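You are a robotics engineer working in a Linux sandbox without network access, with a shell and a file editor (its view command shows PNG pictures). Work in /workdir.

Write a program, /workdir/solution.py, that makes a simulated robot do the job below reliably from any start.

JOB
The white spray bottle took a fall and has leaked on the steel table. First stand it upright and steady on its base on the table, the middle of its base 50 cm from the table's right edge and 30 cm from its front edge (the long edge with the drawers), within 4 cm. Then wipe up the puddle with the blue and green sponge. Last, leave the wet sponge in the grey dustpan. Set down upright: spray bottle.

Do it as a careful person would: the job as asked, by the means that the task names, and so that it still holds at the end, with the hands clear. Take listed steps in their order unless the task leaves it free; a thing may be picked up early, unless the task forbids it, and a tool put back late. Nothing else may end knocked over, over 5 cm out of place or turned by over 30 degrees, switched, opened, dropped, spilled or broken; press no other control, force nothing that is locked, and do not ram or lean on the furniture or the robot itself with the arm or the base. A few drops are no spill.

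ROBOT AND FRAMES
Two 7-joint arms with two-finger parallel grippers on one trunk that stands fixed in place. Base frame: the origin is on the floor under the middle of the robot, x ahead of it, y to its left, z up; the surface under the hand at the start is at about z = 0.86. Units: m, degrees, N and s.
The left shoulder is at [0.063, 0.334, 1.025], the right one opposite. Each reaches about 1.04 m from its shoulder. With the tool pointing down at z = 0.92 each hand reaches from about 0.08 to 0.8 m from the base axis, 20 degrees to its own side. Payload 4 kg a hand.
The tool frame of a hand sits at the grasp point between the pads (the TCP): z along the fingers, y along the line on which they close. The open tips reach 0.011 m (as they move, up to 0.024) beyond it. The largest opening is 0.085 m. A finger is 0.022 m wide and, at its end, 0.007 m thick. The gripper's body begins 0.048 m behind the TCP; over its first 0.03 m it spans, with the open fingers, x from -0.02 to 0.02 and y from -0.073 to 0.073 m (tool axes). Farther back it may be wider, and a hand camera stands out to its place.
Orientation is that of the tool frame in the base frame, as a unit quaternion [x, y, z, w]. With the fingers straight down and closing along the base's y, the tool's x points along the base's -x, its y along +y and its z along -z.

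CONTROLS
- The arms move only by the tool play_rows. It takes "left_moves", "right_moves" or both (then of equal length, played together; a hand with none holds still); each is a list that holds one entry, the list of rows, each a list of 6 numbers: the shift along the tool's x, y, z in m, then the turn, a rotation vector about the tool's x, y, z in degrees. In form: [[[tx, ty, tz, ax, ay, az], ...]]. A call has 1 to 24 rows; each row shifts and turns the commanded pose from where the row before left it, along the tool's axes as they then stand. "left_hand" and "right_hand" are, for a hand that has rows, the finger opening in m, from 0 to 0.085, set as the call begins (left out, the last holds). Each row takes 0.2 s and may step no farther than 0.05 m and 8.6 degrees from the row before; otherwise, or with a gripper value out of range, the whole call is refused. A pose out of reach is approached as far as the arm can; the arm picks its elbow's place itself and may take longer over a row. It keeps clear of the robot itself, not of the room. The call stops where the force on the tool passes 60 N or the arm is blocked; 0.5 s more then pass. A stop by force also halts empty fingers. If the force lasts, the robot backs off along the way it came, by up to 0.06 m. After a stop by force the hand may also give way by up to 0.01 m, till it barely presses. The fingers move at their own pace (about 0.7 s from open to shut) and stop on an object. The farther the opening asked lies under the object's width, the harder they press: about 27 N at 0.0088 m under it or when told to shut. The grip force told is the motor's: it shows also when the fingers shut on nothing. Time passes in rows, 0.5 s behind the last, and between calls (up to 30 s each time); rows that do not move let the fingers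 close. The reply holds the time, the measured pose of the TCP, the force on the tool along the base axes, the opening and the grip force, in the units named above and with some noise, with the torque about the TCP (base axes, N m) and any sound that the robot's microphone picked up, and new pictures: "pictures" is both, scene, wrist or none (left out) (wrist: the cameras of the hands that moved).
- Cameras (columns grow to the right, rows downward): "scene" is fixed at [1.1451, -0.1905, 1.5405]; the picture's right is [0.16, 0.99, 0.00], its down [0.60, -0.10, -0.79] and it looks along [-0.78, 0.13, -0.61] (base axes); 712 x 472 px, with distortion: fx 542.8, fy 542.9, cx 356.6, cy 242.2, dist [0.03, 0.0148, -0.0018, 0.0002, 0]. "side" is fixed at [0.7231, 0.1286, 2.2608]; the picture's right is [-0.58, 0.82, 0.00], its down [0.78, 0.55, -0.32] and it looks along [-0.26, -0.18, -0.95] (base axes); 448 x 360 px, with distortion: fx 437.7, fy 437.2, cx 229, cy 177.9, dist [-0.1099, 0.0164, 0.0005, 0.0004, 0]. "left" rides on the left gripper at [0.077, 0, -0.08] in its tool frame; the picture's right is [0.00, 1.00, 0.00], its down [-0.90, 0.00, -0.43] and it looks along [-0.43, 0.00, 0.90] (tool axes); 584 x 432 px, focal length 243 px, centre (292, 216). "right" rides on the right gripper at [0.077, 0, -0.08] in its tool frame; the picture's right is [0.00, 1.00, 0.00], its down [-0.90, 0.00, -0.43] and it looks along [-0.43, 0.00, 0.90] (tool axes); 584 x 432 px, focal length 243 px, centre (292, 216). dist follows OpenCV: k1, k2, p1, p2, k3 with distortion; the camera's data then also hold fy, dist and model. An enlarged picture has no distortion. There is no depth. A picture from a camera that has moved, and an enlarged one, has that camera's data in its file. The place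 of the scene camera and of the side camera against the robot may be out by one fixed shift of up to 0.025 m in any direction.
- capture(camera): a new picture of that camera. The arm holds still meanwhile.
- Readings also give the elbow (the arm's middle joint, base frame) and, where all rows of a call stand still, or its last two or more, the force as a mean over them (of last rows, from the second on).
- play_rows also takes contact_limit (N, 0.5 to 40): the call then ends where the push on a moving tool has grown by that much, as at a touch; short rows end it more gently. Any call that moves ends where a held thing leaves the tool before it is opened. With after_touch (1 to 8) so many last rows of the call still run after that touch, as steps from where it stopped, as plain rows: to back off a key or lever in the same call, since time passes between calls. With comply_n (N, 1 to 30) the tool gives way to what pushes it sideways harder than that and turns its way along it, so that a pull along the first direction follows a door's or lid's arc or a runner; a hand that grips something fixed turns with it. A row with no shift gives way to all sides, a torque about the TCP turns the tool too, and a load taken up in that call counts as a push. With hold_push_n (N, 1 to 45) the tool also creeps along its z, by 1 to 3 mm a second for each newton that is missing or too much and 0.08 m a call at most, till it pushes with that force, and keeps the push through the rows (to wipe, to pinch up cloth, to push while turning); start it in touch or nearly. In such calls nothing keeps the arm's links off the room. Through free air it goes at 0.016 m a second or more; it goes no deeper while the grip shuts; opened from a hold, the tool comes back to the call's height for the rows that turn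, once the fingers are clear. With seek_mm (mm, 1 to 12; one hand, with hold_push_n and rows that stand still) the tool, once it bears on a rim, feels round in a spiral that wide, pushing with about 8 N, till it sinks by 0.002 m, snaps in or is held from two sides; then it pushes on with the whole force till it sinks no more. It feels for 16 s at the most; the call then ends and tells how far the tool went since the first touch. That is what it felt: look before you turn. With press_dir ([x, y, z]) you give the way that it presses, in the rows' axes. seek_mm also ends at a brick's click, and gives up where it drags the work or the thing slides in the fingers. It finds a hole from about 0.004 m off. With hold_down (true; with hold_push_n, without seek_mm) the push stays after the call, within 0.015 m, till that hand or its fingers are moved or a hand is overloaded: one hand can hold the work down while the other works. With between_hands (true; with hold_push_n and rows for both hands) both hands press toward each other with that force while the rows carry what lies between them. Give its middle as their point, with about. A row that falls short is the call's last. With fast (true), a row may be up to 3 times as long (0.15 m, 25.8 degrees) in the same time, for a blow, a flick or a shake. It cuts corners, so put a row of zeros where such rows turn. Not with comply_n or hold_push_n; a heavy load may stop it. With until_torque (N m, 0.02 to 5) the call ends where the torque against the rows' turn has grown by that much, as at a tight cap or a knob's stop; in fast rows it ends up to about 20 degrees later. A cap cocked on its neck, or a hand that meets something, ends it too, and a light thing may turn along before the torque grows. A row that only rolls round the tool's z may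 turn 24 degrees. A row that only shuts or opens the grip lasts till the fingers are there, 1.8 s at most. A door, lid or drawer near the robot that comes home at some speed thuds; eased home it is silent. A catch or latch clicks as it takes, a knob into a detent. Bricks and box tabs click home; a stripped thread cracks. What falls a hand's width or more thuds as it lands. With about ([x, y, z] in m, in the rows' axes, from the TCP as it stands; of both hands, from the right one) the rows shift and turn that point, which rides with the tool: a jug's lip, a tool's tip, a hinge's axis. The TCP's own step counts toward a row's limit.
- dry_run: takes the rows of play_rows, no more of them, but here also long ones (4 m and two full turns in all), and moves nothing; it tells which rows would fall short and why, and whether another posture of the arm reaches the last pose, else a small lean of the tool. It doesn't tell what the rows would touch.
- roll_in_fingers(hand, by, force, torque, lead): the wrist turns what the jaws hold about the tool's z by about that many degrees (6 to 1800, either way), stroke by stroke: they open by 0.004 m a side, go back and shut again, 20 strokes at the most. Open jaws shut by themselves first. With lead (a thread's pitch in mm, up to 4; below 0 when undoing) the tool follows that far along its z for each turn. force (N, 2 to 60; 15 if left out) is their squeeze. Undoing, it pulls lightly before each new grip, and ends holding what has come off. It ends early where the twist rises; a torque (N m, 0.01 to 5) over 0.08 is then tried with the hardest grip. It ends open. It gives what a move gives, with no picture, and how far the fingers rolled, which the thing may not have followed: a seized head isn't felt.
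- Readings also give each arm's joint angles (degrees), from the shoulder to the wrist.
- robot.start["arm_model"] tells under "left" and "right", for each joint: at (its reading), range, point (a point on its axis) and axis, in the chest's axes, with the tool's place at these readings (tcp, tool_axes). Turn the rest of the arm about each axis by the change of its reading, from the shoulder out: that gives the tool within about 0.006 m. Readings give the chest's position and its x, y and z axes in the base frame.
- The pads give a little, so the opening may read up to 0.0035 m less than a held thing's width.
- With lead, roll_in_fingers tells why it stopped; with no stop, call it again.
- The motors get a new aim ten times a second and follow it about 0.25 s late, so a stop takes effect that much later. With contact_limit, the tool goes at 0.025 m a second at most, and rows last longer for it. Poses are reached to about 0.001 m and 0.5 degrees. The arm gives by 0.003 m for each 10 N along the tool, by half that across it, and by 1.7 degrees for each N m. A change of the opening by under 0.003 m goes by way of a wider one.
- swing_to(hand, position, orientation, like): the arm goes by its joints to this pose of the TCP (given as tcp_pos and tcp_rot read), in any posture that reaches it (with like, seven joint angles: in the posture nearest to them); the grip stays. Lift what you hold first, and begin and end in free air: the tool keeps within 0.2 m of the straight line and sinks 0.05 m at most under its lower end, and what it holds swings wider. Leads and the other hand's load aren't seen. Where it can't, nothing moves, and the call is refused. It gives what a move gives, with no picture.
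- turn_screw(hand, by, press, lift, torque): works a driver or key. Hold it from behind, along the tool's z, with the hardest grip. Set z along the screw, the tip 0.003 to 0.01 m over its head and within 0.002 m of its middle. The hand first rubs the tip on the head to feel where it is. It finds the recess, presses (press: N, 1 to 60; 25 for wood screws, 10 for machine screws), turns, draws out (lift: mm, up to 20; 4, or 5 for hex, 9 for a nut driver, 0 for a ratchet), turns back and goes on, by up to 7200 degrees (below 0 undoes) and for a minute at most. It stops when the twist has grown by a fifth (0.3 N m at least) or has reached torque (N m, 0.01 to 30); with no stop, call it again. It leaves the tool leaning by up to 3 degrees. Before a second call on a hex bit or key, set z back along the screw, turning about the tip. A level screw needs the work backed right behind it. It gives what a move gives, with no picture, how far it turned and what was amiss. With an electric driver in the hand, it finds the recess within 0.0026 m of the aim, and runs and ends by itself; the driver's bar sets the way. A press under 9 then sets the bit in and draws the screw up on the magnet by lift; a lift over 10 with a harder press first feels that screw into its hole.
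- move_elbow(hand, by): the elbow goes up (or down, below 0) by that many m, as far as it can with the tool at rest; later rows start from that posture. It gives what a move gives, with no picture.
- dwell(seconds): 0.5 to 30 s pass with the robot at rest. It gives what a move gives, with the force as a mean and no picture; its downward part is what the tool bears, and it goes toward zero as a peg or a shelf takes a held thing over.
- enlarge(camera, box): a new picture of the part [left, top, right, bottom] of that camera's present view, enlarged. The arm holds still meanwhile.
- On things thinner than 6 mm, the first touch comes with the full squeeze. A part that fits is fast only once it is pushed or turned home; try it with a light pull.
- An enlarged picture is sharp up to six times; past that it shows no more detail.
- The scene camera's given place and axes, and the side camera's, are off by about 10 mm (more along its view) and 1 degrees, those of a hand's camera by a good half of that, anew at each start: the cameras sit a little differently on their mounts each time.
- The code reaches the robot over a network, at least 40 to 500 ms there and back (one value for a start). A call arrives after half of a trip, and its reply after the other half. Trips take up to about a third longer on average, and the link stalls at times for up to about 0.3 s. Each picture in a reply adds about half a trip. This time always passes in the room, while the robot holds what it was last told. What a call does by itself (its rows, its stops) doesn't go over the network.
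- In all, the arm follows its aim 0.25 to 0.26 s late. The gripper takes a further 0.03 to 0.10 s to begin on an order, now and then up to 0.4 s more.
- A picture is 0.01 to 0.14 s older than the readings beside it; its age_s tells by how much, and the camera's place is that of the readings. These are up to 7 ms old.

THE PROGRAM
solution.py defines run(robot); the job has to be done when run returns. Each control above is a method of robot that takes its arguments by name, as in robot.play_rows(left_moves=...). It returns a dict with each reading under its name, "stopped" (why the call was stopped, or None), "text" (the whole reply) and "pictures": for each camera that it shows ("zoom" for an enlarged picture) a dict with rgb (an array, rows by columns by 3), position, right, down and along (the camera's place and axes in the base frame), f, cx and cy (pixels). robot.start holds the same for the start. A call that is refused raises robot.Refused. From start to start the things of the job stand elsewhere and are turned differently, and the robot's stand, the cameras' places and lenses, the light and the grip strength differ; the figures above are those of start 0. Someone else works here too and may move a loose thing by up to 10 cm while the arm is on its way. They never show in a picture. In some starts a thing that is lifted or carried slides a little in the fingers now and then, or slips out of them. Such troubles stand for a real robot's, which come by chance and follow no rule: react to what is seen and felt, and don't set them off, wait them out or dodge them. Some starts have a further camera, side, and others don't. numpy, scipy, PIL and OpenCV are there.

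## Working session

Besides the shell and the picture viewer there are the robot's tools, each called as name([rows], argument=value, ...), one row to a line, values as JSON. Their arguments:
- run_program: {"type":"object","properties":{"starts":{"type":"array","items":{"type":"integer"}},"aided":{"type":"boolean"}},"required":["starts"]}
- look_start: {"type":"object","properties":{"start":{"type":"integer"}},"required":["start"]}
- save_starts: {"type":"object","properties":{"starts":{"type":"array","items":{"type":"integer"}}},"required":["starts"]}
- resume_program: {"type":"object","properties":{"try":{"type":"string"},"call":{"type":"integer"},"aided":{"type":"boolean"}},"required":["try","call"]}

Start 0 reads:
clock: 0.0
left_tcp_pos: [0.4588, 0.0303, 1.1737]
left_tcp_rot: [0.0, 1.0, 0.0, 0.0]
left_wrist_force: [0.6, 0.4, 0.1]
left_wrist_torque: [0.01, -0.01, 0.02]
left_finger_gap: 0.0851
left_gripper_force: 0.1
left_joint angles: [34.9, 28.0, -4.2, 46.1, 2.0, 106.0, 142.0]
left_elbow: [0.2225, 0.221, 1.3998]
right_tcp_pos: [0.3029, -0.2234, 1.2358]
right_tcp_rot: [0.0, 1.0, 0.0, 0.0]
right_wrist_force: [0.7, -0.2, 0.8]
right_wrist_torque: [0.0, 0.02, 0.03]
right_finger_gap: 0.0853
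right_gripper_force: 0.1
right_joint angles: [92.0, -11.2, 52.5, 76.9, 9.4, 109.7, 143.1]
right_elbow: [0.0679, -0.4073, 1.4396]
chest position: [0.0, -0.0001, 1.0248]
chest axes: [[1.0, -0.0002, 0.0], [0.0002, 1.0, 0.0], [0.0, 0.0, 1.0]]
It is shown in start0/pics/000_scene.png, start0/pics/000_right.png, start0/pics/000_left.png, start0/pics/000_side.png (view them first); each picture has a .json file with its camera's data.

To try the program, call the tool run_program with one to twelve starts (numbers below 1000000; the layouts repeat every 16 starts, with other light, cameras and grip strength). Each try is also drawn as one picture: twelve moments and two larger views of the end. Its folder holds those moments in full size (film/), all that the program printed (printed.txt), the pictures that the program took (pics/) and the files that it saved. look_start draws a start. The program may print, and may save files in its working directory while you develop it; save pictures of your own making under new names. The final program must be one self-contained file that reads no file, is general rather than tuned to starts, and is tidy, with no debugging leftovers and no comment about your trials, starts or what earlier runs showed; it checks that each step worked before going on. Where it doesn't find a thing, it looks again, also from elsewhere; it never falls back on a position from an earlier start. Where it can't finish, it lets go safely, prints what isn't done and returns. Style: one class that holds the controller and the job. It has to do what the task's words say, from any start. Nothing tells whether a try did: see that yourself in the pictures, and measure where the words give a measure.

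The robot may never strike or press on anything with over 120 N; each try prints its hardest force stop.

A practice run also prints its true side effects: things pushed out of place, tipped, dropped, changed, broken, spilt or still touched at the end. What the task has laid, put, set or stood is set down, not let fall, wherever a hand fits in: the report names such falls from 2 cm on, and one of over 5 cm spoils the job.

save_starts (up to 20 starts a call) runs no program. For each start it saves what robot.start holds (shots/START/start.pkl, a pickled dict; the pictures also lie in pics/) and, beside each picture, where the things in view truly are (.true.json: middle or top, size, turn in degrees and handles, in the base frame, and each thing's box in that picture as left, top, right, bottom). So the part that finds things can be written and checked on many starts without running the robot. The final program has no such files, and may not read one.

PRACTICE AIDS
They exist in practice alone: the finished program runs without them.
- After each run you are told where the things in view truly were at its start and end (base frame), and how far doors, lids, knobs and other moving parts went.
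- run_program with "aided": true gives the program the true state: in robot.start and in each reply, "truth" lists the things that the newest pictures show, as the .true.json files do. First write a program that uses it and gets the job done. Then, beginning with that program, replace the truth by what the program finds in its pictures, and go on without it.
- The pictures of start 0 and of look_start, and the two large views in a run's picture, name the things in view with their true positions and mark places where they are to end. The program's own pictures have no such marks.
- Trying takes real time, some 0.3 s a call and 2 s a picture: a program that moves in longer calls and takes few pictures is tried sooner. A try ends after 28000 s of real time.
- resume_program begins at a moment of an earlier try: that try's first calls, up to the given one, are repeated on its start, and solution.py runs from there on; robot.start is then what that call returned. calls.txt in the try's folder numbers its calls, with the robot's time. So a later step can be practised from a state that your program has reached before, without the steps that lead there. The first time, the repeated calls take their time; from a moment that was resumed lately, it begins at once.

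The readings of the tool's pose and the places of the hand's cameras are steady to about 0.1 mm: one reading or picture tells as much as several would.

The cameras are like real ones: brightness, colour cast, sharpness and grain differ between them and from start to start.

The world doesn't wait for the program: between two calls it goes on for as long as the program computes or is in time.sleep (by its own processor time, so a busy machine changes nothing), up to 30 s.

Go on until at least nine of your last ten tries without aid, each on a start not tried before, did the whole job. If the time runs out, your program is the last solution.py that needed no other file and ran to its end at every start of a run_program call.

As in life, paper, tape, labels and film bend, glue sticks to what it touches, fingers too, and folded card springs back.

```bash
cd /workdir; ls -laR . | head -50; cat start0/pics/*.json; nproc; free -g; python3 -c "import cv2, scipy, numpy; print(cv2.__version__, scipy.__version__, numpy.__version__)"; pip list 2>/dev/null
```

```text
.:
total 16
drwxr-xr-x  4 agent agent 4096 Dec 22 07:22 .
drwxr-xr-x 22 root  root  4096 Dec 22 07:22 ..
drwxr-xr-x  2 agent agent 4096 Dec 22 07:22 pics
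drwxr-xr-x  3 agent agent 4096 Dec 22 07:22 start0

./pics:
total 8
drwxr-xr-x 2 agent agent 4096 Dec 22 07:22 .
drwxr-xr-x 4 agent agent 4096 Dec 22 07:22 ..

./start0:
total 12
drwxr-xr-x 3 agent agent 4096 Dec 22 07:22 .
drwxr-xr-x 4 agent agent 4096 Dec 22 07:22 ..
drwxr-xr-x 2 agent agent 4096 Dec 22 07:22 pics

./start0/pics:
total 1288
drwxr-xr-x 2 agent agent   4096 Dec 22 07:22 .
drwxr-xr-x 3 agent agent   4096 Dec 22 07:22 ..
-rw-r--r-- 1 agent agent    192 Jan  1  1970 000_left.json
-rw-r--r-- 1 agent agent 353656 Jan  1  1970 000_left.png
-rw-r--r-- 1 agent agent    198 Jan  1  1970 000_right.json
-rw-r--r-- 1 agent agent 311115 Jan  1  1970 000_right.png
-rw-r--r-- 1 agent agent    273 Jan  1  1970 000_scene.json
-rw-r--r-- 1 agent agent 394332 Jan  1  1970 000_scene.png
-rw-r--r-- 1 agent agent    274 Jan  1  1970 000_side.json
-rw-r--r-- 1 agent agent 226736 Jan  1  1970 000_side.png
{"position": [0.3825, 0.03, 1.2539], "right": [0.0003, 1.0, -0.0007], "down": [0.9026, -0.0, 0.4305], "along": [0.4305, -0.0008, -0.9026], "f": 242.8, "cx": 292.0, "cy": 216.0, "age_s": 0.086}{"position": [0.2255, -0.2231, 1.3158], "right": [0.0002, 1.0, -0.0003], "down": [0.9026, -0.0001, 0.4305], "along": [0.4305, -0.0004, -0.9026], "f": 242.8, "cx": 292.0, "cy": 216.0, "age_s": 0.085}{"position": [1.1451, -0.1905, 1.5405], "right": [0.1587, 0.9873, 0.0], "down": [0.6005, -0.0965, -0.7938], "along": [-0.7837, 0.126, -0.6082], "f": 542.8, "cx": 356.6, "cy": 242.2, "fy": 542.9, "dist": [0.03, 0.0148, -0.0018, 0.0002, 0], "model": "radial", "age_s": 0.093}{"position": [0.7231, 0.1286, 2.2608], "right": [-0.5767, 0.817, 0.0], "down": [0.7753, 0.5473, -0.3153], "along": [-0.2576, -0.1818, -0.949], "f": 437.7, "cx": 229.0, "cy": 177.9, "fy": 437.2, "dist": [-0.1099, 0.0164, 0.0005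, 0.0004, 0], "model": "radial", "age_s": 0.097}2
               total        used        free      shared  buff/cache   available
Mem:               3           0           3           0           0           3
Swap:              0           0           0
4.12.0 1.16.1 2.3.5
```

View /workdir/start0/pics/000_scene.png

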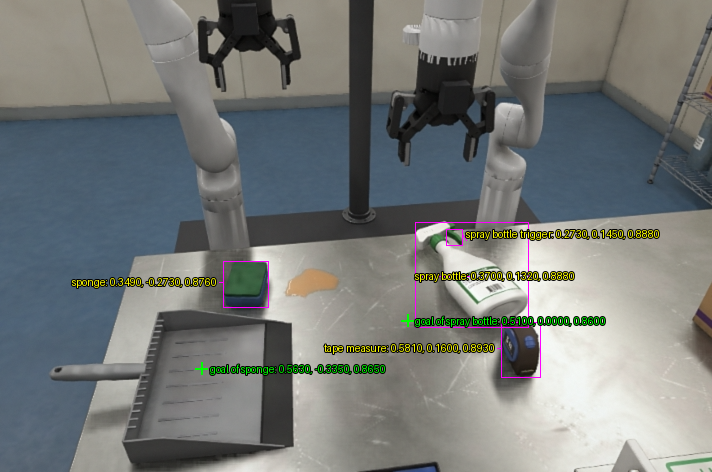

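View /workdir/start0/pics/000_right.png

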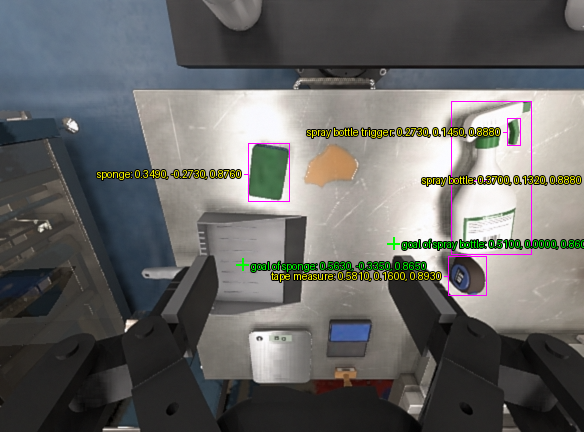

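View /workdir/start0/pics/000_left.png

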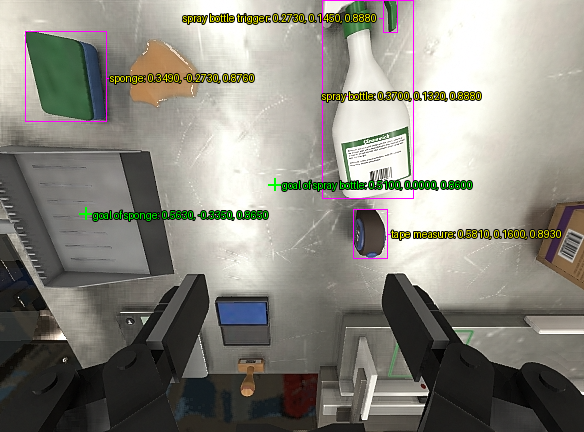

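View /workdir/start0/pics/000_side.png

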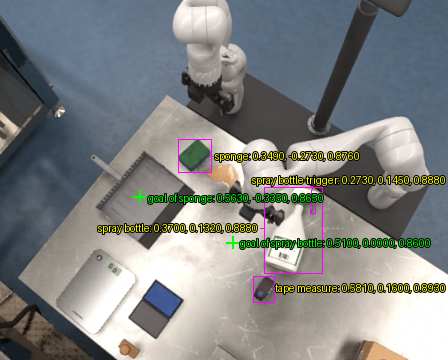

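save_starts(starts=[0,1,2,3,4,5,6,7,8,9,10,11,12,13,14,15,16,17,18,19])

```text
shots/0: start.pkl, pics/000_scene.true.json, pics/000_right.true.json, pics/000_left.true.json, pics/000_side.true.json
shots/1: start.pkl, pics/000_scene.true.json, pics/000_right.true.json, pics/000_left.true.json, pics/000_side.true.json
shots/2: start.pkl, pics/000_scene.true.json, pics/000_right.true.json, pics/000_left.true.json, pics/000_side.true.json
shots/3: start.pkl, pics/000_scene.true.json, pics/000_right.true.json, pics/000_left.true.json, pics/000_side.true.json
shots/4: start.pkl, pics/000_scene.true.json, pics/000_right.true.json, pics/000_left.true.json, pics/000_side.true.json
shots/5: start.pkl, pics/000_scene.true.json, pics/000_right.true.json, pics/000_left.true.json, pics/000_side.true.json
shots/6: start.pkl, pics/000_scene.true.json, pics/000_right.true.json, pics/000_left.true.json, pics/000_side.true.json
shots/7: start.pkl, pics/000_scene.true.json, pics/000_right.true.json, pics/000_left.true.json, pics/000_side.true.json
shots/8: start.pkl, pics/000_scene.true.json, pics/000_right.true.json, pics/000_left.true.json, pics/000_side.true.json
shots/9: start.pkl, pics/000_scene.true.json, pics/000_right.true.json, pics/000_left.true.json, pics/000_side.true.json
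shots/10: start.pkl, pics/000_scene.true.json, pics/000_right.true.json, pics/000_left.true.json, pics/000_side.true.json
shots/11: start.pkl, pics/000_scene.true.json, pics/000_right.true.json, pics/000_left.true.json, pics/000_side.true.json
shots/12: start.pkl, pics/000_scene.true.json, pics/000_right.true.json, pics/000_left.true.json, pics/000_side.true.json
shots/13: start.pkl, pics/000_scene.true.json, pics/000_right.true.json, pics/000_left.true.json, pics/000_side.true.json
shots/14: start.pkl, pics/000_scene.true.json, pics/000_right.true.json, pics/000_left.true.json, pics/000_side.true.json
shots/15: start.pkl, pics/000_scene.true.json, pics/000_right.true.json, pics/000_left.true.json, pics/000_side.true.json
shots/16: start.pkl, pics/000_scene.true.json, pics/000_right.true.json, pics/000_left.true.json, pics/000_side.true.json
shots/17: start.pkl, pics/000_scene.true.json, pics/000_right.true.json, pics/000_left.true.json, pics/000_side.true.json
shots/18: start.pkl, pics/000_scene.true.json, pics/000_right.true.json, pics/000_left.true.json, pics/000_side.true.json
shots/19: start.pkl, pics/000_scene.true.json, pics/000_right.true.json, pics/000_left.true.json, pics/000_side.true.json
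```

```bash
cd /workdir; ls -R shots/0; cat shots/0/pics/000_scene.true.json; echo; python3 -c "
import pickle
d=pickle.load(open('shots/0/start.pkl','rb'))
for k,v in d.items():
    if k=='pictures':
        for c,p in v.items(): print(c,{a:(b.shape if hasattr(b,'shape') and a=='rgb' else b) for a,b in p.items()})
    else: print(k,repr(v))
"
```

```text
shots/0:
pics
start.pkl

shots/0/pics:
000_left.json
000_left.png
000_left.true.json
000_right.json
000_right.png
000_right.true.json
000_scene.json
000_scene.png
000_scene.true.json
000_side.json
000_side.png
000_side.true.json
{"time_s": 0.0, "things": [{"name": "spray bottle", "centre": [0.37, 0.132, 0.888], "size": [0.111, 0.058, 0.27], "yaw": -75.0, "tilt": 91, "foot_top_z": [0.855, 0.92], "box": [415, 222, 528, 327]}, {"name": "buffer table", "top": [0.6, 0.21, 0.86], "size": [1.36, 0.35], "yaw": -90.0}, {"name": "sponge", "centre": [0.349, -0.273, 0.876], "corners": [[0.398, -0.251, 0.877], [0.31, -0.236, 0.889], [0.3, -0.295, 0.863], [0.388, -0.31, 0.863]], "top_z": 0.892, "box": [223, 261, 268, 307]}, {"name": "dustpan", "top": [0.563, -0.335, 0.865], "size": [0.143, 0.202], "yaw": 88.0}, {"name": "tape measure", "centre": [0.581, 0.16, 0.893], "size": [0.072, 0.032, 0.067], "yaw": 1.0, "tilt": 1, "foot_top_z": [0.86, 0.927], "box": [501, 322, 540, 377]}, {"name": "spray bottle trigger", "centre": [0.273, 0.145, 0.888], "handles": [[0.277, 0.153, 0.888]], "moves": "turns", "axis": [0.0, 0.04, -1.0], "pivot": [0.252, 0.135, 0.887], "now": -0.0, "shut_open": [0.0, 20.0], "box": [446, 229, 462, 245]}]}
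stopped None
text 'clock: 0.0\nleft_tcp_pos: [0.4588, 0.0303, 1.1737]\nleft_tcp_rot: [0.0, 1.0, 0.0, 0.0]\nleft_wrist_force: [0.6, 0.4, 0.1]\nleft_wrist_torque: [0.01, -0.01, 0.02]\nleft_finger_gap: 0.0851\nleft_gripper_force: 0.1\nleft_joint angles: [34.9, 28.0, -4.2, 46.1, 2.0, 106.0, 142.0]\nleft_elbow: [0.2225, 0.221, 1.3998]\nright_tcp_pos: [0.3029, -0.2234, 1.2358]\nright_tcp_rot: [0.0, 1.0, 0.0, 0.0]\nright_wrist_force: [0.7, -0.2, 0.8]\nright_wrist_torque: [0.0, 0.02, 0.03]\nright_finger_gap: 0.0853\nright_gripper_force: 0.1\nright_joint angles: [92.0, -11.2, 52.5, 76.9, 9.4, 109.7, 143.1]\nright_elbow: [0.0679, -0.4073, 1.4396]\nchest position: [0.0, -0.0001, 1.0248]\nchest axes: [[1.0, -0.0002, 0.0], [0.0002, 1.0, 0.0], [0.0, 0.0, 1.0]]'
clock 0.0
left_tcp_pos [0.4588, 0.0303, 1.1737]
left_tcp_rot [0.0, 1.0, 0.0, 0.0]
left_wrist_force [0.6, 0.4, 0.1]
left_wrist_torque [0.01, -0.01, 0.02]
left_finger_gap 0.0851
left_gripper_force 0.1
left_joint angles [34.9, 28.0, -4.2, 46.1, 2.0, 106.0, 142.0]
left_elbow [0.2225, 0.221, 1.3998]
right_tcp_pos [0.3029, -0.2234, 1.2358]
right_tcp_rot [0.0, 1.0, 0.0, 0.0]
right_wrist_force [0.7, -0.2, 0.8]
right_wrist_torque [0.0, 0.02, 0.03]
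right_finger_gap 0.0853
right_gripper_force 0.1
right_joint angles [92.0, -11.2, 52.5, 76.9, 9.4, 109.7, 143.1]
right_elbow [0.0679, -0.4073, 1.4396]
chest position [0.0, -0.0001, 1.0248]
chest axes [[1.0, -0.0002, 0.0], [0.0002, 1.0, 0.0], [0.0, 0.0, 1.0]]
scene {'position': array([ 1.1451, -0.1905,  1.5405]), 'right': array([0.1587, 0.9873, 0.    ]), 'down': array([ 0.6005, -0.0965, -0.7938]), 'along': array([-0.7837,  0.126 , -0.6082]), 'f': 542.8, 'cx': 356.6, 'cy': 242.2, 'fy': 542.9, 'dist': array([ 0.03  ,  0.0148, -0.0018,  0.0002,  0.    ]), 'model': 'radial', 'age_s': 0.093, 'rgb': (472, 712, 3)}
right {'position': array([ 0.2255, -0.2231,  1.3158]), 'right': array([ 2.e-04,  1.e+00, -3.e-04]), 'down': array([ 9.026e-01, -1.000e-04,  4.305e-01]), 'along': array([ 4.305e-01, -4.000e-04, -9.026e-01]), 'f': 242.8, 'cx': 292.0, 'cy': 216.0, 'age_s': 0.085, 'rgb': (432, 584, 3)}
left {'position': array([0.3825, 0.03  , 1.2539]), 'right': array([ 3.e-04,  1.e+00, -7.e-04]), 'down': array([ 0.9026, -0.    ,  0.4305]), 'along': array([ 4.305e-01, -8.000e-04, -9.026e-01]), 'f': 242.8, 'cx': 292.0, 'cy': 216.0, 'age_s': 0.086, 'rgb': (432, 584, 3)}
side {'position': array([0.7231, 0.1286, 2.2608]), 'right': array([-0.5767,  0.817 ,  0.    ]), 'down': array([ 0.7753,  0.5473, -0.3153]), 'along': array([-0.2576, -0.1818, -0.949 ]), 'f': 437.7, 'cx': 229.0, 'cy': 177.9, 'fy': 437.2, 'dist': array([-0.1099,  0.0164,  0.0005,  0.0004,  0.    ]), 'model': 'radial', 'age_s': 0.097, 'rgb': (360, 448, 3)}
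arm_model {'left': {'at': [34.86, 27.99, -4.2, 46.09, 2.04, 105.96, 142.01], 'range': [[-175.0, 175.0], [-126.0, 126.0], [-175.0, 175.0], [2.0, 145.0], [-175.0, 175.0], [-117.0, 117.0], [-175.0, 175.0]], 'point': [[0.06, 0.33, -0.1284], [0.0631, 0.3344, 0.0], [0.1477, 0.2832, 0.1858], [0.2248, 0.2218, 0.3718], [0.3787, 0.0934, 0.4293], [0.4589, 0.0306, 0.4585], [0.4588, 0.0304, 0.291]], 'axis': [[0.0, 0.0, -1.0], [0.5716, 0.8206, 0.0], [0.3851, -0.2682, 0.883], [0.6231, 0.7814, -0.0343], [0.7576, -0.5919, 0.2751], [0.6157, 0.788, -0.0001], [0.0001, -0.0001, -1.0]], 'slides': [False, False, False, False, False, False, False], 'tcp': [0.4588, 0.0304, 0.149], 'tool_axes': [[-1.0, 0.0002, -0.0001], [0.0002, 1.0, -0.0001], [0.0001, -0.0001, -1.0]]}, 'right': {'at': [92.03, -11.17, 52.47, 76.94, 9.37, 109.7, 143.07], 'range': [[-175.0, 175.0], [-126.0, 126.0], [-175.0, 175.0], [2.0, 145.0], [-175.0, 175.0], [-117.0, 117.0], [-175.0, 175.0]], 'point': [[0.06, -0.33, -0.1284], [0.0654, -0.3298, 0.0], [0.0732, -0.3703, 0.2064], [0.0706, -0.4062, 0.4138], [0.2234, -0.2835, 0.4849], [0.3031, -0.2235, 0.5206], [0.3029, -0.2233, 0.3531]], 'axis': [[0.0, 0.0, 1.0], [-0.9994, -0.0354, 0.0], [-0.0069, 0.1936, -0.9811], [-0.6364, 0.7559, 0.1536], [-0.7529, -0.5655, -0.3367], [-0.6007, 0.7995, 0.0003], [0.0005, -0.0001, 1.0]], 'slides': [False, False, False, False, False, False, False], 'tcp': [0.3028, -0.2233, 0.2111], 'tool_axes': [[-1.0, 0.0002, 0.0005], [0.0002, 1.0, 0.0001], [-0.0005, 0.0001, -1.0]]}}
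```

```bash
cd /workdir; mkdir -p dev viz; cat > dev/mont.py <<'E'
import pickle,cv2,numpy as np,sys
def load(s): return pickle.load(open(f'/workdir/shots/{s}/start.pkl','rb'))
def mont(ims,cols,name,scale=1.0,labels=None):
    ims=[cv2.resize(i,None,fx=scale,fy=scale,interpolation=cv2.INTER_AREA if scale<1 else cv2.INTER_CUBIC) if scale!=1 else i.copy() for i in ims]
    ims=[np.dstack([i]*3) if i.ndim==2 else i for i in ims]
    h=max(i.shape[0] for i in ims);w=max(i.shape[1] for i in ims)
    rows=(len(ims)+cols-1)//cols
    M=np.zeros((rows*h,cols*w,3),np.uint8)
    for k,i in enumerate(ims):
        i=np.ascontiguousarray(i)
        if labels: cv2.putText(i,str(labels[k]),(5,20),0,0.6,(255,0,0),2)
        M[k//cols*h:k//cols*h+i.shape[0],k%cols*w:k%cols*w+i.shape[1]]=i
    cv2.imwrite(name,M[...,::-1])
if __name__=='__main__':
    for g in range(3):
        S=list(range(g*6,g*6+6))
        mont([load(s)['pictures']['scene']['rgb'] for s in S],2,f'viz/scene{g}.png',1,S)
E
python3 dev/mont.py; python3 -c "
import json,pickle
for s in range(20):
    t=json.load(open(f'shots/{s}/pics/000_scene.true.json'))
    d=pickle.load(open(f'shots/{s}/start.pkl','rb'))
    print('---',s,d['left_tcp_pos'],d['right_tcp_pos'],d['left_tcp_rot'],d['right_tcp_rot'],d['chest position'],d['pictures']['scene']['position'],{k:v['rgb'].shape[:2] for k,v in d['pictures'].items()})
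    for th in t['things']:
        if 'trigger' in th['name']: print('   trig',th['centre'],th['axis']);continue
        print('  ',{k:v for k,v in th.items() if k not in('box','corners')})
"
```

```text
--- 0 [0.4588, 0.0303, 1.1737] [0.3029, -0.2234, 1.2358] [0.0, 1.0, 0.0, 0.0] [0.0, 1.0, 0.0, 0.0] [0.0, -0.0001, 1.0248] [ 1.1451 -0.1905  1.5405] {'scene': (472, 712), 'right': (432, 584), 'left': (432, 584), 'side': (360, 448)}
   {'name': 'spray bottle', 'centre': [0.37, 0.132, 0.888], 'size': [0.111, 0.058, 0.27], 'yaw': -75.0, 'tilt': 91, 'foot_top_z': [0.855, 0.92]}
   {'name': 'buffer table', 'top': [0.6, 0.21, 0.86], 'size': [1.36, 0.35], 'yaw': -90.0}
   {'name': 'sponge', 'centre': [0.349, -0.273, 0.876], 'top_z': 0.892}
   {'name': 'dustpan', 'top': [0.563, -0.335, 0.865], 'size': [0.143, 0.202], 'yaw': 88.0}
   {'name': 'tape measure', 'centre': [0.581, 0.16, 0.893], 'size': [0.072, 0.032, 0.067], 'yaw': 1.0, 'tilt': 1, 'foot_top_z': [0.86, 0.927]}
   trig [0.273, 0.145, 0.888] [0.0, 0.04, -1.0]
--- 1 [0.3503, 0.1369, 1.1739] [0.4081, -0.212, 1.174] [0.0, 1.0, 0.0, 0.0] [0.0, 1.0, 0.0, 0.001] [0.0, -0.0, 1.0245] [ 0.9505 -0.8997  1.7707] {'scene': (472, 712), 'right': (432, 584), 'left': (432, 584), 'side': (360, 448)}
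   {'name': 'spray bottle', 'centre': [0.345, 0.3, 0.887], 'size': [0.111, 0.058, 0.27], 'yaw': -86.0, 'tilt': 91, 'foot_top_z': [0.855, 0.92]}
   {'name': 'buffer table', 'top': [0.65, 0.26, 0.86], 'size': [1.36, 0.35], 'yaw': -90.0}
   {'name': 'sponge', 'centre': [0.313, -0.315, 0.876], 'top_z': 0.892}
   {'name': 'dustpan', 'top': [0.62, -0.23, 0.865], 'size': [0.143, 0.202], 'yaw': -90.0}
   trig [0.253, 0.33, 0.885] [0.01, -0.03, -1.0]
   {'name': 'dustpan', 'centre': [0.62, -0.192, 0.892], 'size': [0.343, 0.245, 0.064], 'yaw': -90.0, 'tilt': 0, 'foot_top_z': [0.86, 0.924], 'handles': [[0.62, -0.073, 0.909]]}
   {'name': 'tape measure', 'centre': [0.571, 0.3, 0.893], 'size': [0.072, 0.032, 0.067], 'yaw': 1.0, 'tilt': 1, 'foot_top_z': [0.86, 0.927]}
   {'name': 'supply drawer', 'centre': [0.425, -0.09, 0.743], 'handles': [[0.242, -0.09, 0.75]], 'moves': 'slides', 'axis': [-1.0, 0.0, 0.0], 'now': 0.0, 'shut_open': [0.0, 0.36]}
--- 2 [0.3697, 0.0688, 1.1738] [0.4044, -0.219, 1.1741] [0.0, 1.0, 0.0, 0.0] [0.0, 1.0, 0.0, 0.001] [0.0002, -0.0001, 1.0249] [ 1.0732 -0.9053  1.7793] {'scene': (472, 712), 'right': (432, 584), 'left': (432, 584), 'side': (360, 448)}
   {'name': 'spray bottle', 'centre': [0.42, 0.202, 0.888], 'size': [0.111, 0.058, 0.27], 'yaw': -75.0, 'tilt': 91, 'foot_top_z': [0.855, 0.92]}
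   {'name': 'buffer table', 'top': [0.65, 0.26, 0.86], 'size': [1.36, 0.35], 'yaw': -90.0}
   {'name': 'sponge', 'centre': [0.407, -0.257, 0.876], 'top_z': 0.892}
   {'name': 'dustpan', 'top': [0.621, -0.326, 0.865], 'size': [0.143, 0.202], 'yaw': -94.0}
   trig [0.323, 0.215, 0.888] [0.0, 0.04, -1.0]
   {'name': 'dustpan', 'centre': [0.624, -0.288, 0.892], 'size': [0.343, 0.245, 0.064], 'yaw': -94.0, 'tilt': 0, 'foot_top_z': [0.86, 0.924], 'handles': [[0.632, -0.17, 0.909]]}
   {'name': 'tape measure', 'centre': [0.631, 0.23, 0.893], 'size': [0.072, 0.032, 0.067], 'yaw': 1.0, 'tilt': 1, 'foot_top_z': [0.86, 0.927]}
--- 3 [0.3564, 0.1207, 1.174] [0.3357, -0.1698, 1.2238] [0.0, 1.0, 0.0, 0.0] [0.0, 1.0, 0.0, 0.0] [-0.0001, 0.0002, 1.0249] [ 0.9061 -0.4753  1.6583] {'scene': (472, 712), 'right': (432, 584), 'left': (432, 584), 'side': (360, 448)}
   {'name': 'spray bottle', 'centre': [0.337, 0.274, 0.887], 'size': [0.111, 0.058, 0.27], 'yaw': -75.0, 'tilt': 91, 'foot_top_z': [0.855, 0.92]}
   {'name': 'buffer table', 'top': [0.6, 0.26, 0.86], 'size': [1.36, 0.35], 'yaw': -90.0}
   {'name': 'sponge', 'centre': [0.327, -0.207, 0.876], 'top_z': 0.892}
   {'name': 'dustpan', 'top': [0.581, -0.233, 0.865], 'size': [0.143, 0.202], 'yaw': 83.0}
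   trig [0.241, 0.286, 0.885] [0.02, -0.03, -1.0]
   {'name': 'tape measure', 'centre': [0.549, 0.3, 0.893], 'size': [0.072, 0.032, 0.067], 'yaw': 1.0, 'tilt': 1, 'foot_top_z': [0.86, 0.927]}
   {'name': 'dustpan', 'centre': [0.576, -0.271, 0.892], 'size': [0.343, 0.245, 0.064], 'yaw': 83.0, 'tilt': 0, 'foot_top_z': [0.86, 0.924], 'handles': [[0.561, -0.388, 0.909]]}
--- 4 [0.3561, 0.121, 1.1739] [0.3405, -0.1596, 1.2181] [0.0, 1.0, 0.0, 0.0] [0.0, 1.0, 0.0, 0.0] [0.0001, 0.0001, 1.0247] [0.9669 0.429  1.7285] {'scene': (472, 712), 'right': (432, 584), 'left': (432, 584), 'side': (360, 448)}
   {'name': 'spray bottle', 'centre': [0.42, 0.238, 0.888], 'size': [0.111, 0.058, 0.27], 'yaw': -75.0, 'tilt': 91, 'foot_top_z': [0.855, 0.92]}
   {'name': 'buffer table', 'top': [0.65, 0.31, 0.86], 'size': [1.36, 0.35], 'yaw': -90.0}
   {'name': 'sponge', 'centre': [0.368, -0.241, 0.876], 'top_z': 0.892}
   {'name': 'dustpan', 'top': [0.68, -0.264, 0.865], 'size': [0.143, 0.202], 'yaw': -90.0}
   trig [0.323, 0.251, 0.888] [0.0, 0.04, -1.0]
   {'name': 'tape measure', 'centre': [0.631, 0.266, 0.893], 'size': [0.072, 0.032, 0.067], 'yaw': 1.0, 'tilt': 1, 'foot_top_z': [0.86, 0.927]}
--- 5 [0.3714, 0.0595, 1.1736] [0.3691, -0.2741, 1.1738] [0.0, 1.0, 0.0, 0.0] [0.0, 1.0, 0.0, 0.0] [0.0, 0.0, 1.0248] [1.1827 0.2157 1.579 ] {'scene': (472, 712), 'right': (432, 584), 'left': (432, 584), 'side': (360, 448)}
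   {'name': 'spray bottle', 'centre': [0.42, 0.156, 0.888], 'size': [0.111, 0.058, 0.27], 'yaw': -75.0, 'tilt': 91, 'foot_top_z': [0.855, 0.92]}
   {'name': 'buffer table', 'top': [0.65, 0.21, 0.86], 'size': [1.36, 0.35], 'yaw': -90.0}
   {'name': 'sponge', 'centre': [0.442, -0.273, 0.876], 'top_z': 0.892}
   {'name': 'dustpan', 'top': [0.68, -0.346, 0.865], 'size': [0.143, 0.202], 'yaw': -90.0}
   trig [0.323, 0.169, 0.888] [0.0, 0.04, -1.0]
   {'name': 'tape measure', 'centre': [0.631, 0.184, 0.893], 'size': [0.072, 0.032, 0.067], 'yaw': 1.0, 'tilt': 1, 'foot_top_z': [0.86, 0.927]}
   {'name': 'dustpan', 'centre': [0.68, -0.308, 0.892], 'size': [0.343, 0.245, 0.064], 'yaw': -90.0, 'tilt': 0, 'foot_top_z': [0.86, 0.924], 'handles': [[0.68, -0.189, 0.909]]}
--- 6 [0.3657, 0.0878, 1.1736] [0.3964, -0.2332, 1.1741] [0.0, 1.0, 0.0, 0.0] [0.0, 1.0, 0.0, 0.0] [-0.0001, 0.0001, 1.0247] [0.9502 0.4289 1.7039] {'scene': (472, 712), 'right': (432, 584), 'left': (432, 584), 'side': (360, 448)}
   {'name': 'spray bottle', 'centre': [0.391, 0.221, 0.888], 'size': [0.111, 0.058, 0.27], 'yaw': -75.0, 'tilt': 91, 'foot_top_z': [0.855, 0.92]}
   {'name': 'buffer table', 'top': [0.65, 0.21, 0.86], 'size': [1.36, 0.35], 'yaw': -90.0}
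   {'name': 'sponge', 'centre': [0.431, -0.297, 0.876], 'top_z': 0.892}
   {'name': 'dustpan', 'top': [0.65, -0.28, 0.865], 'size': [0.143, 0.202], 'yaw': -90.0}
   trig [0.294, 0.233, 0.888] [0.0, 0.04, -1.0]
   {'name': 'dustpan', 'centre': [0.65, -0.242, 0.892], 'size': [0.343, 0.245, 0.064], 'yaw': -90.0, 'tilt': 0, 'foot_top_z': [0.86, 0.924], 'handles': [[0.65, -0.124, 0.909]]}
   {'name': 'tape measure', 'centre': [0.601, 0.25, 0.893], 'size': [0.072, 0.032, 0.067], 'yaw': 1.0, 'tilt': 1, 'foot_top_z': [0.86, 0.927]}
   {'name': 'supply drawer', 'centre': [0.425, -0.14, 0.743], 'handles': [[0.242, -0.14, 0.75]], 'moves': 'slides', 'axis': [-1.0, 0.0, 0.0], 'now': 0.0, 'shut_open': [0.0, 0.36]}
--- 7 [0.3685, 0.0761, 1.1737] [0.3672, -0.277, 1.2048] [0.0, 1.0, 0.0, 0.0] [0.001, 1.0, 0.0, 0.0] [-0.0002, -0.0, 1.0246] [ 0.6542 -0.6461  1.7502] {'scene': (472, 712), 'right': (432, 584), 'left': (432, 584), 'side': (360, 448)}
   {'name': 'spray bottle', 'centre': [0.42, 0.209, 0.888], 'size': [0.111, 0.058, 0.27], 'yaw': -75.0, 'tilt': 91, 'foot_top_z': [0.855, 0.92]}
   {'name': 'buffer table', 'top': [0.65, 0.26, 0.86], 'size': [1.36, 0.35], 'yaw': -90.0}
   {'name': 'sponge', 'centre': [0.474, -0.313, 0.876], 'top_z': 0.892}
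   {'name': 'dustpan', 'top': [0.68, -0.293, 0.865], 'size': [0.143, 0.202], 'yaw': -90.0}
   trig [0.323, 0.222, 0.888] [0.0, 0.04, -1.0]
   {'name': 'tape measure', 'centre': [0.631, 0.237, 0.893], 'size': [0.072, 0.032, 0.067], 'yaw': 1.0, 'tilt': 1, 'foot_top_z': [0.86, 0.927]}
--- 8 [0.3656, 0.0888, 1.1736] [0.3222, -0.1937, 1.1994] [0.0, 1.0, 0.0, 0.0] [0.0, 1.0, 0.0, 0.0] [-0.0, 0.0001, 1.0248] [1.0959 0.1939 1.7   ] {'scene': (472, 712), 'right': (432, 584), 'left': (432, 584), 'side': (360, 448)}
   {'name': 'spray bottle', 'centre': [0.42, 0.211, 0.888], 'size': [0.111, 0.058, 0.27], 'yaw': -75.0, 'tilt': 91, 'foot_top_z': [0.855, 0.92]}
   {'name': 'buffer table', 'top': [0.65, 0.26, 0.86], 'size': [1.36, 0.35], 'yaw': -90.0}
   {'name': 'sponge', 'centre': [0.369, -0.244, 0.876], 'top_z': 0.892}
   {'name': 'dustpan', 'top': [0.64, -0.335, 0.865], 'size': [0.143, 0.202], 'yaw': -94.0}
   trig [0.323, 0.224, 0.888] [0.0, 0.04, -1.0]
   {'name': 'tape measure', 'centre': [0.631, 0.239, 0.893], 'size': [0.072, 0.032, 0.067], 'yaw': 1.0, 'tilt': 1, 'foot_top_z': [0.86, 0.927]}
--- 9 [0.3538, 0.1274, 1.1739] [0.3414, -0.1585, 1.1737] [0.0, 1.0, 0.0, 0.0] [0.0, 1.0, 0.0, 0.0] [-0.0, -0.0001, 1.0249] [0.9749 0.566  1.6693] {'scene': (472, 712), 'right': (432, 584), 'left': (432, 584), 'side': (360, 448)}
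   {'name': 'spray bottle', 'centre': [0.39, 0.347, 0.887], 'size': [0.111, 0.058, 0.27], 'yaw': -93.0, 'tilt': 91, 'foot_top_z': [0.855, 0.92]}
   {'name': 'buffer table', 'top': [0.7, 0.31, 0.86], 'size': [1.36, 0.35], 'yaw': -90.0}
   {'name': 'sponge', 'centre': [0.39, -0.189, 0.876], 'top_z': 0.892}
   {'name': 'dustpan', 'top': [0.669, -0.18, 0.865], 'size': [0.143, 0.202], 'yaw': -90.0}
   trig [0.302, 0.388, 0.885] [0.01, -0.03, -1.0]
   {'name': 'dustpan', 'centre': [0.669, -0.142, 0.892], 'size': [0.343, 0.245, 0.064], 'yaw': -90.0, 'tilt': 0, 'foot_top_z': [0.86, 0.924], 'handles': [[0.669, -0.024, 0.909]]}
   {'name': 'tape measure', 'centre': [0.62, 0.35, 0.893], 'size': [0.072, 0.032, 0.067], 'yaw': 1.0, 'tilt': 1, 'foot_top_z': [0.86, 0.927]}
--- 10 [0.3706, 0.0645, 1.1737] [0.3861, -0.2498, 1.1739] [0.0, 1.0, 0.0, 0.0] [0.0, 1.0, 0.0, 0.001] [-0.0003, 0.0, 1.0248] [ 1.0691 -0.2882  1.6808] {'scene': (472, 712), 'right': (432, 584), 'left': (432, 584), 'side': (360, 448)}
   {'name': 'spray bottle', 'centre': [0.47, 0.186, 0.888], 'size': [0.111, 0.058, 0.27], 'yaw': -75.0, 'tilt': 91, 'foot_top_z': [0.855, 0.92]}
   {'name': 'buffer table', 'top': [0.7, 0.21, 0.86], 'size': [1.36, 0.35], 'yaw': -90.0}
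   {'name': 'sponge', 'centre': [0.448, -0.405, 0.876], 'top_z': 0.892}
   {'name': 'dustpan', 'top': [0.672, -0.252, 0.865], 'size': [0.143, 0.202], 'yaw': 96.0}
   trig [0.373, 0.199, 0.888] [0.0, 0.04, -1.0]
   {'name': 'dustpan', 'centre': [0.676, -0.29, 0.892], 'size': [0.343, 0.245, 0.064], 'yaw': 96.0, 'tilt': 0, 'foot_top_z': [0.86, 0.924], 'handles': [[0.69, -0.408, 0.909]]}
   {'name': 'tape measure', 'centre': [0.681, 0.214, 0.893], 'size': [0.072, 0.032, 0.067], 'yaw': 1.0, 'tilt': 1, 'foot_top_z': [0.86, 0.927]}
--- 11 [0.3707, 0.0641, 1.2075] [0.3834, -0.254, 1.1737] [0.0, 1.0, 0.0, 0.0] [0.0, 1.0, 0.0, 0.0] [0.0002, -0.0, 1.025] [ 1.2235 -0.2527  1.5582] {'scene': (472, 712), 'right': (432, 584), 'left': (432, 584), 'side': (360, 448)}
   {'name': 'spray bottle', 'centre': [0.451, 0.222, 0.888], 'size': [0.111, 0.058, 0.27], 'yaw': -75.0, 'tilt': 91, 'foot_top_z': [0.855, 0.92]}
   {'name': 'buffer table', 'top': [0.65, 0.21, 0.86], 'size': [1.36, 0.35], 'yaw': -90.0}
   {'name': 'sponge', 'centre': [0.363, -0.413, 0.876], 'top_z': 0.892}
   {'name': 'dustpan', 'top': [0.711, -0.28, 0.865], 'size': [0.143, 0.202], 'yaw': -90.0}
   trig [0.354, 0.235, 0.888] [0.0, 0.04, -1.0]
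   {'name': 'dustpan', 'centre': [0.711, -0.242, 0.892], 'size': [0.343, 0.245, 0.064], 'yaw': -90.0, 'tilt': 0, 'foot_top_z': [0.86, 0.924], 'handles': [[0.711, -0.123, 0.909]]}
   {'name': 'supply drawer', 'centre': [0.425, -0.14, 0.743], 'handles': [[0.242, -0.14, 0.75]], 'moves': 'slides', 'axis': [-1.0, 0.0, 0.0], 'now': 0.0, 'shut_open': [0.0, 0.36]}
--- 12 [0.3566, 0.1195, 1.1735] [0.3403, -0.1601, 1.1737] [0.0, 1.0, 0.0, 0.0] [0.0, 1.0, 0.0, 0.0] [0.0, 0.0, 1.0247] [ 0.6459 -0.6573  1.7756] {'scene': (472, 712), 'right': (432, 584), 'left': (432, 584), 'side': (360, 448)}
   {'name': 'spray bottle', 'centre': [0.406, 0.272, 0.888], 'size': [0.111, 0.058, 0.27], 'yaw': -75.0, 'tilt': 91, 'foot_top_z': [0.855, 0.92]}
   {'name': 'buffer table', 'top': [0.6, 0.26, 0.86], 'size': [1.36, 0.35], 'yaw': -90.0}
   {'name': 'sponge', 'centre': [0.392, -0.254, 0.876], 'top_z': 0.892}
   {'name': 'dustpan', 'top': [0.628, -0.316, 0.865], 'size': [0.143, 0.202], 'yaw': -103.0}
   trig [0.309, 0.285, 0.888] [0.0, 0.04, -1.0]
   {'name': 'tape measure', 'centre': [0.617, 0.3, 0.893], 'size': [0.072, 0.032, 0.067], 'yaw': 1.0, 'tilt': 1, 'foot_top_z': [0.86, 0.927]}
   {'name': 'supply drawer', 'centre': [0.375, -0.09, 0.743], 'handles': [[0.192, -0.09, 0.75]], 'moves': 'slides', 'axis': [-1.0, 0.0, 0.0], 'now': 0.0, 'shut_open': [0.0, 0.36]}
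   {'name': 'dustpan', 'centre': [0.637, -0.279, 0.892], 'size': [0.343, 0.245, 0.064], 'yaw': -103.0, 'tilt': 0, 'foot_top_z': [0.86, 0.924], 'handles': [[0.664, -0.163, 0.909]]}
--- 13 [0.3726, 0.051, 1.1741] [0.3258, -0.188, 1.2389] [0.0, 1.0, 0.0, 0.0] [0.0, 1.0, 0.0, 0.0] [0.0, -0.0001, 1.0248] [ 0.9644 -0.527   1.769 ] {'scene': (472, 712), 'right': (432, 584), 'left': (432, 584), 'side': (360, 448)}
   {'name': 'spray bottle', 'centre': [0.47, 0.143, 0.888], 'size': [0.111, 0.058, 0.27], 'yaw': -75.0, 'tilt': 91, 'foot_top_z': [0.855, 0.92]}
   {'name': 'buffer table', 'top': [0.7, 0.21, 0.86], 'size': [1.36, 0.35], 'yaw': -90.0}
   {'name': 'sponge', 'centre': [0.457, -0.257, 0.876], 'top_z': 0.892}
   {'name': 'dustpan', 'top': [0.73, -0.359, 0.865], 'size': [0.143, 0.202], 'yaw': -90.0}
   trig [0.373, 0.156, 0.888] [0.0, 0.04, -1.0]
   {'name': 'tape measure', 'centre': [0.681, 0.171, 0.893], 'size': [0.072, 0.032, 0.067], 'yaw': 1.0, 'tilt': 1, 'foot_top_z': [0.86, 0.927]}
--- 14 [0.3624, 0.101, 1.1736] [0.3182, -0.2007, 1.2208] [0.0, 1.0, 0.0, 0.0] [0.0, 1.0, 0.0, 0.0] [-0.0002, 0.0, 1.0248] [1.0079 0.44   1.6631] {'scene': (472, 712), 'right': (432, 584), 'left': (432, 584), 'side': (360, 448)}
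   {'name': 'spray bottle', 'centre': [0.47, 0.178, 0.888], 'size': [0.111, 0.058, 0.27], 'yaw': -75.0, 'tilt': 91, 'foot_top_z': [0.855, 0.92]}
   {'name': 'buffer table', 'top': [0.7, 0.26, 0.86], 'size': [1.36, 0.35], 'yaw': -90.0}
   {'name': 'sponge', 'centre': [0.49, -0.361, 0.876], 'top_z': 0.892}
   {'name': 'dustpan', 'top': [0.73, -0.324, 0.865], 'size': [0.143, 0.202], 'yaw': -90.0}
   trig [0.373, 0.191, 0.888] [0.0, 0.04, -1.0]
   {'name': 'tape measure', 'centre': [0.681, 0.206, 0.893], 'size': [0.072, 0.032, 0.067], 'yaw': 1.0, 'tilt': 1, 'foot_top_z': [0.86, 0.927]}
--- 15 [0.3648, 0.0922, 1.1739] [0.3659, -0.2785, 1.1956] [0.0, 1.0, 0.0, 0.0] [0.0, 1.0, 0.0, 0.001] [-0.0001, 0.0, 1.0247] [ 0.9333 -0.3596  1.7906] {'scene': (472, 712), 'right': (432, 584), 'left': (432, 584), 'side': (360, 448)}
   {'name': 'spray bottle', 'centre': [0.37, 0.177, 0.888], 'size': [0.111, 0.058, 0.27], 'yaw': -75.0, 'tilt': 91, 'foot_top_z': [0.855, 0.92]}
   {'name': 'buffer table', 'top': [0.6, 0.26, 0.86], 'size': [1.36, 0.35], 'yaw': -90.0}
   {'name': 'sponge', 'centre': [0.402, -0.198, 0.876], 'top_z': 0.892}
   {'name': 'dustpan', 'top': [0.63, -0.325, 0.865], 'size': [0.143, 0.202], 'yaw': -90.0}
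   trig [0.273, 0.19, 0.888] [0.0, 0.04, -1.0]
   {'name': 'tape measure', 'centre': [0.581, 0.205, 0.893], 'size': [0.072, 0.032, 0.067], 'yaw': 1.0, 'tilt': 1, 'foot_top_z': [0.86, 0.927]}
   {'name': 'dustpan', 'centre': [0.63, -0.287, 0.892], 'size': [0.343, 0.245, 0.064], 'yaw': -90.0, 'tilt': 0, 'foot_top_z': [0.86, 0.924], 'handles': [[0.63, -0.169, 0.909]]}
--- 16 [0.3687, 0.0749, 1.2143] [0.3689, -0.2746, 1.1738] [0.0, 1.0, 0.0, 0.0] [0.0, 1.0, 0.0, 0.0] [-0.0001, 0.0001, 1.0248] [ 0.9405 -0.5898  1.5762] {'scene': (472, 712), 'right': (432, 584), 'left': (432, 584), 'side': (360, 448)}
   {'name': 'spray bottle', 'centre': [0.37, 0.132, 0.888], 'size': [0.111, 0.058, 0.27], 'yaw': -75.0, 'tilt': 91, 'foot_top_z': [0.855, 0.92]}
   {'name': 'buffer table', 'top': [0.6, 0.21, 0.86], 'size': [1.36, 0.35], 'yaw': -90.0}
   {'name': 'sponge', 'centre': [0.349, -0.273, 0.876], 'top_z': 0.892}
   {'name': 'dustpan', 'top': [0.563, -0.335, 0.865], 'size': [0.143, 0.202], 'yaw': 88.0}
   trig [0.273, 0.145, 0.888] [0.0, 0.04, -1.0]
   {'name': 'dustpan', 'centre': [0.562, -0.373, 0.892], 'size': [0.343, 0.245, 0.064], 'yaw': 88.0, 'tilt': 0, 'foot_top_z': [0.86, 0.924], 'handles': [[0.557, -0.491, 0.909]]}
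   {'name': 'tape measure', 'centre': [0.581, 0.16, 0.893], 'size': [0.072, 0.032, 0.067], 'yaw': 1.0, 'tilt': 1, 'foot_top_z': [0.86, 0.927]}
--- 17 [0.3643, 0.093, 1.1739] [0.3917, -0.241, 1.1741] [0.0, 1.0, 0.0, 0.0] [0.0, 1.0, 0.001, 0.001] [-0.0, -0.0, 1.0247] [0.9205 0.0269 1.8294] {'scene': (472, 712), 'right': (432, 584), 'left': (432, 584), 'side': (360, 448)}
   {'name': 'spray bottle', 'centre': [0.345, 0.3, 0.887], 'size': [0.111, 0.058, 0.27], 'yaw': -86.0, 'tilt': 91, 'foot_top_z': [0.855, 0.92]}
   {'name': 'buffer table', 'top': [0.65, 0.26, 0.86], 'size': [1.36, 0.35], 'yaw': -90.0}
   {'name': 'sponge', 'centre': [0.313, -0.315, 0.876], 'top_z': 0.892}
   {'name': 'dustpan', 'top': [0.62, -0.23, 0.865], 'size': [0.143, 0.202], 'yaw': -90.0}
   {'name': 'dustpan', 'centre': [0.62, -0.192, 0.892], 'size': [0.343, 0.245, 0.064], 'yaw': -90.0, 'tilt': 0, 'foot_top_z': [0.86, 0.924], 'handles': [[0.62, -0.073, 0.909]]}
   trig [0.253, 0.33, 0.885] [0.01, -0.03, -1.0]
   {'name': 'tape measure', 'centre': [0.571, 0.3, 0.893], 'size': [0.072, 0.032, 0.067], 'yaw': 1.0, 'tilt': 1, 'foot_top_z': [0.86, 0.927]}
--- 18 [0.3556, 0.1229, 1.2048] [0.3123, -0.2104, 1.2196] [0.0, 1.0, 0.0, 0.0] [0.0, 1.0, 0.0, 0.0] [0.0, 0.0, 1.0247] [ 1.1709 -0.1692  1.6243] {'scene': (472, 712), 'right': (432, 584), 'left': (432, 584), 'side': (360, 448)}
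   {'name': 'spray bottle', 'centre': [0.42, 0.202, 0.888], 'size': [0.111, 0.058, 0.27], 'yaw': -75.0, 'tilt': 91, 'foot_top_z': [0.855, 0.92]}
   {'name': 'buffer table', 'top': [0.65, 0.26, 0.86], 'size': [1.36, 0.35], 'yaw': -90.0}
   {'name': 'sponge', 'centre': [0.407, -0.257, 0.876], 'top_z': 0.892}
   {'name': 'dustpan', 'top': [0.621, -0.326, 0.865], 'size': [0.143, 0.202], 'yaw': -94.0}
   trig [0.323, 0.215, 0.888] [0.0, 0.04, -1.0]
   {'name': 'tape measure', 'centre': [0.631, 0.23, 0.893], 'size': [0.072, 0.032, 0.067], 'yaw': 1.0, 'tilt': 1, 'foot_top_z': [0.86, 0.927]}
--- 19 [0.3668, 0.0833, 1.1738] [0.3289, -0.1825, 1.2107] [0.0, 1.0, 0.0, 0.0] [0.0, 1.0, 0.0, 0.0] [-0.0001, 0.0001, 1.0246] [1.0696 0.028  1.7015] {'scene': (472, 712), 'right': (432, 584), 'left': (432, 584), 'side': (360, 448)}
   {'name': 'spray bottle', 'centre': [0.337, 0.274, 0.887], 'size': [0.111, 0.058, 0.27], 'yaw': -75.0, 'tilt': 91, 'foot_top_z': [0.855, 0.92]}
   {'name': 'buffer table', 'top': [0.6, 0.26, 0.86], 'size': [1.36, 0.35], 'yaw': -90.0}
   {'name': 'sponge', 'centre': [0.327, -0.207, 0.876], 'top_z': 0.892}
   {'name': 'dustpan', 'top': [0.581, -0.233, 0.865], 'size': [0.143, 0.202], 'yaw': 83.0}
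   trig [0.241, 0.286, 0.885] [0.02, -0.03, -1.0]
   {'name': 'tape measure', 'centre': [0.549, 0.3, 0.893], 'size': [0.072, 0.032, 0.067], 'yaw': 1.0, 'tilt': 1, 'foot_top_z': [0.86, 0.927]}
   {'name': 'dustpan', 'centre': [0.576, -0.271, 0.892], 'size': [0.343, 0.245, 0.064], 'yaw': 83.0, 'tilt': 0, 'foot_top_z': [0.86, 0.924], 'handles': [[0.561, -0.388, 0.909]]}
```

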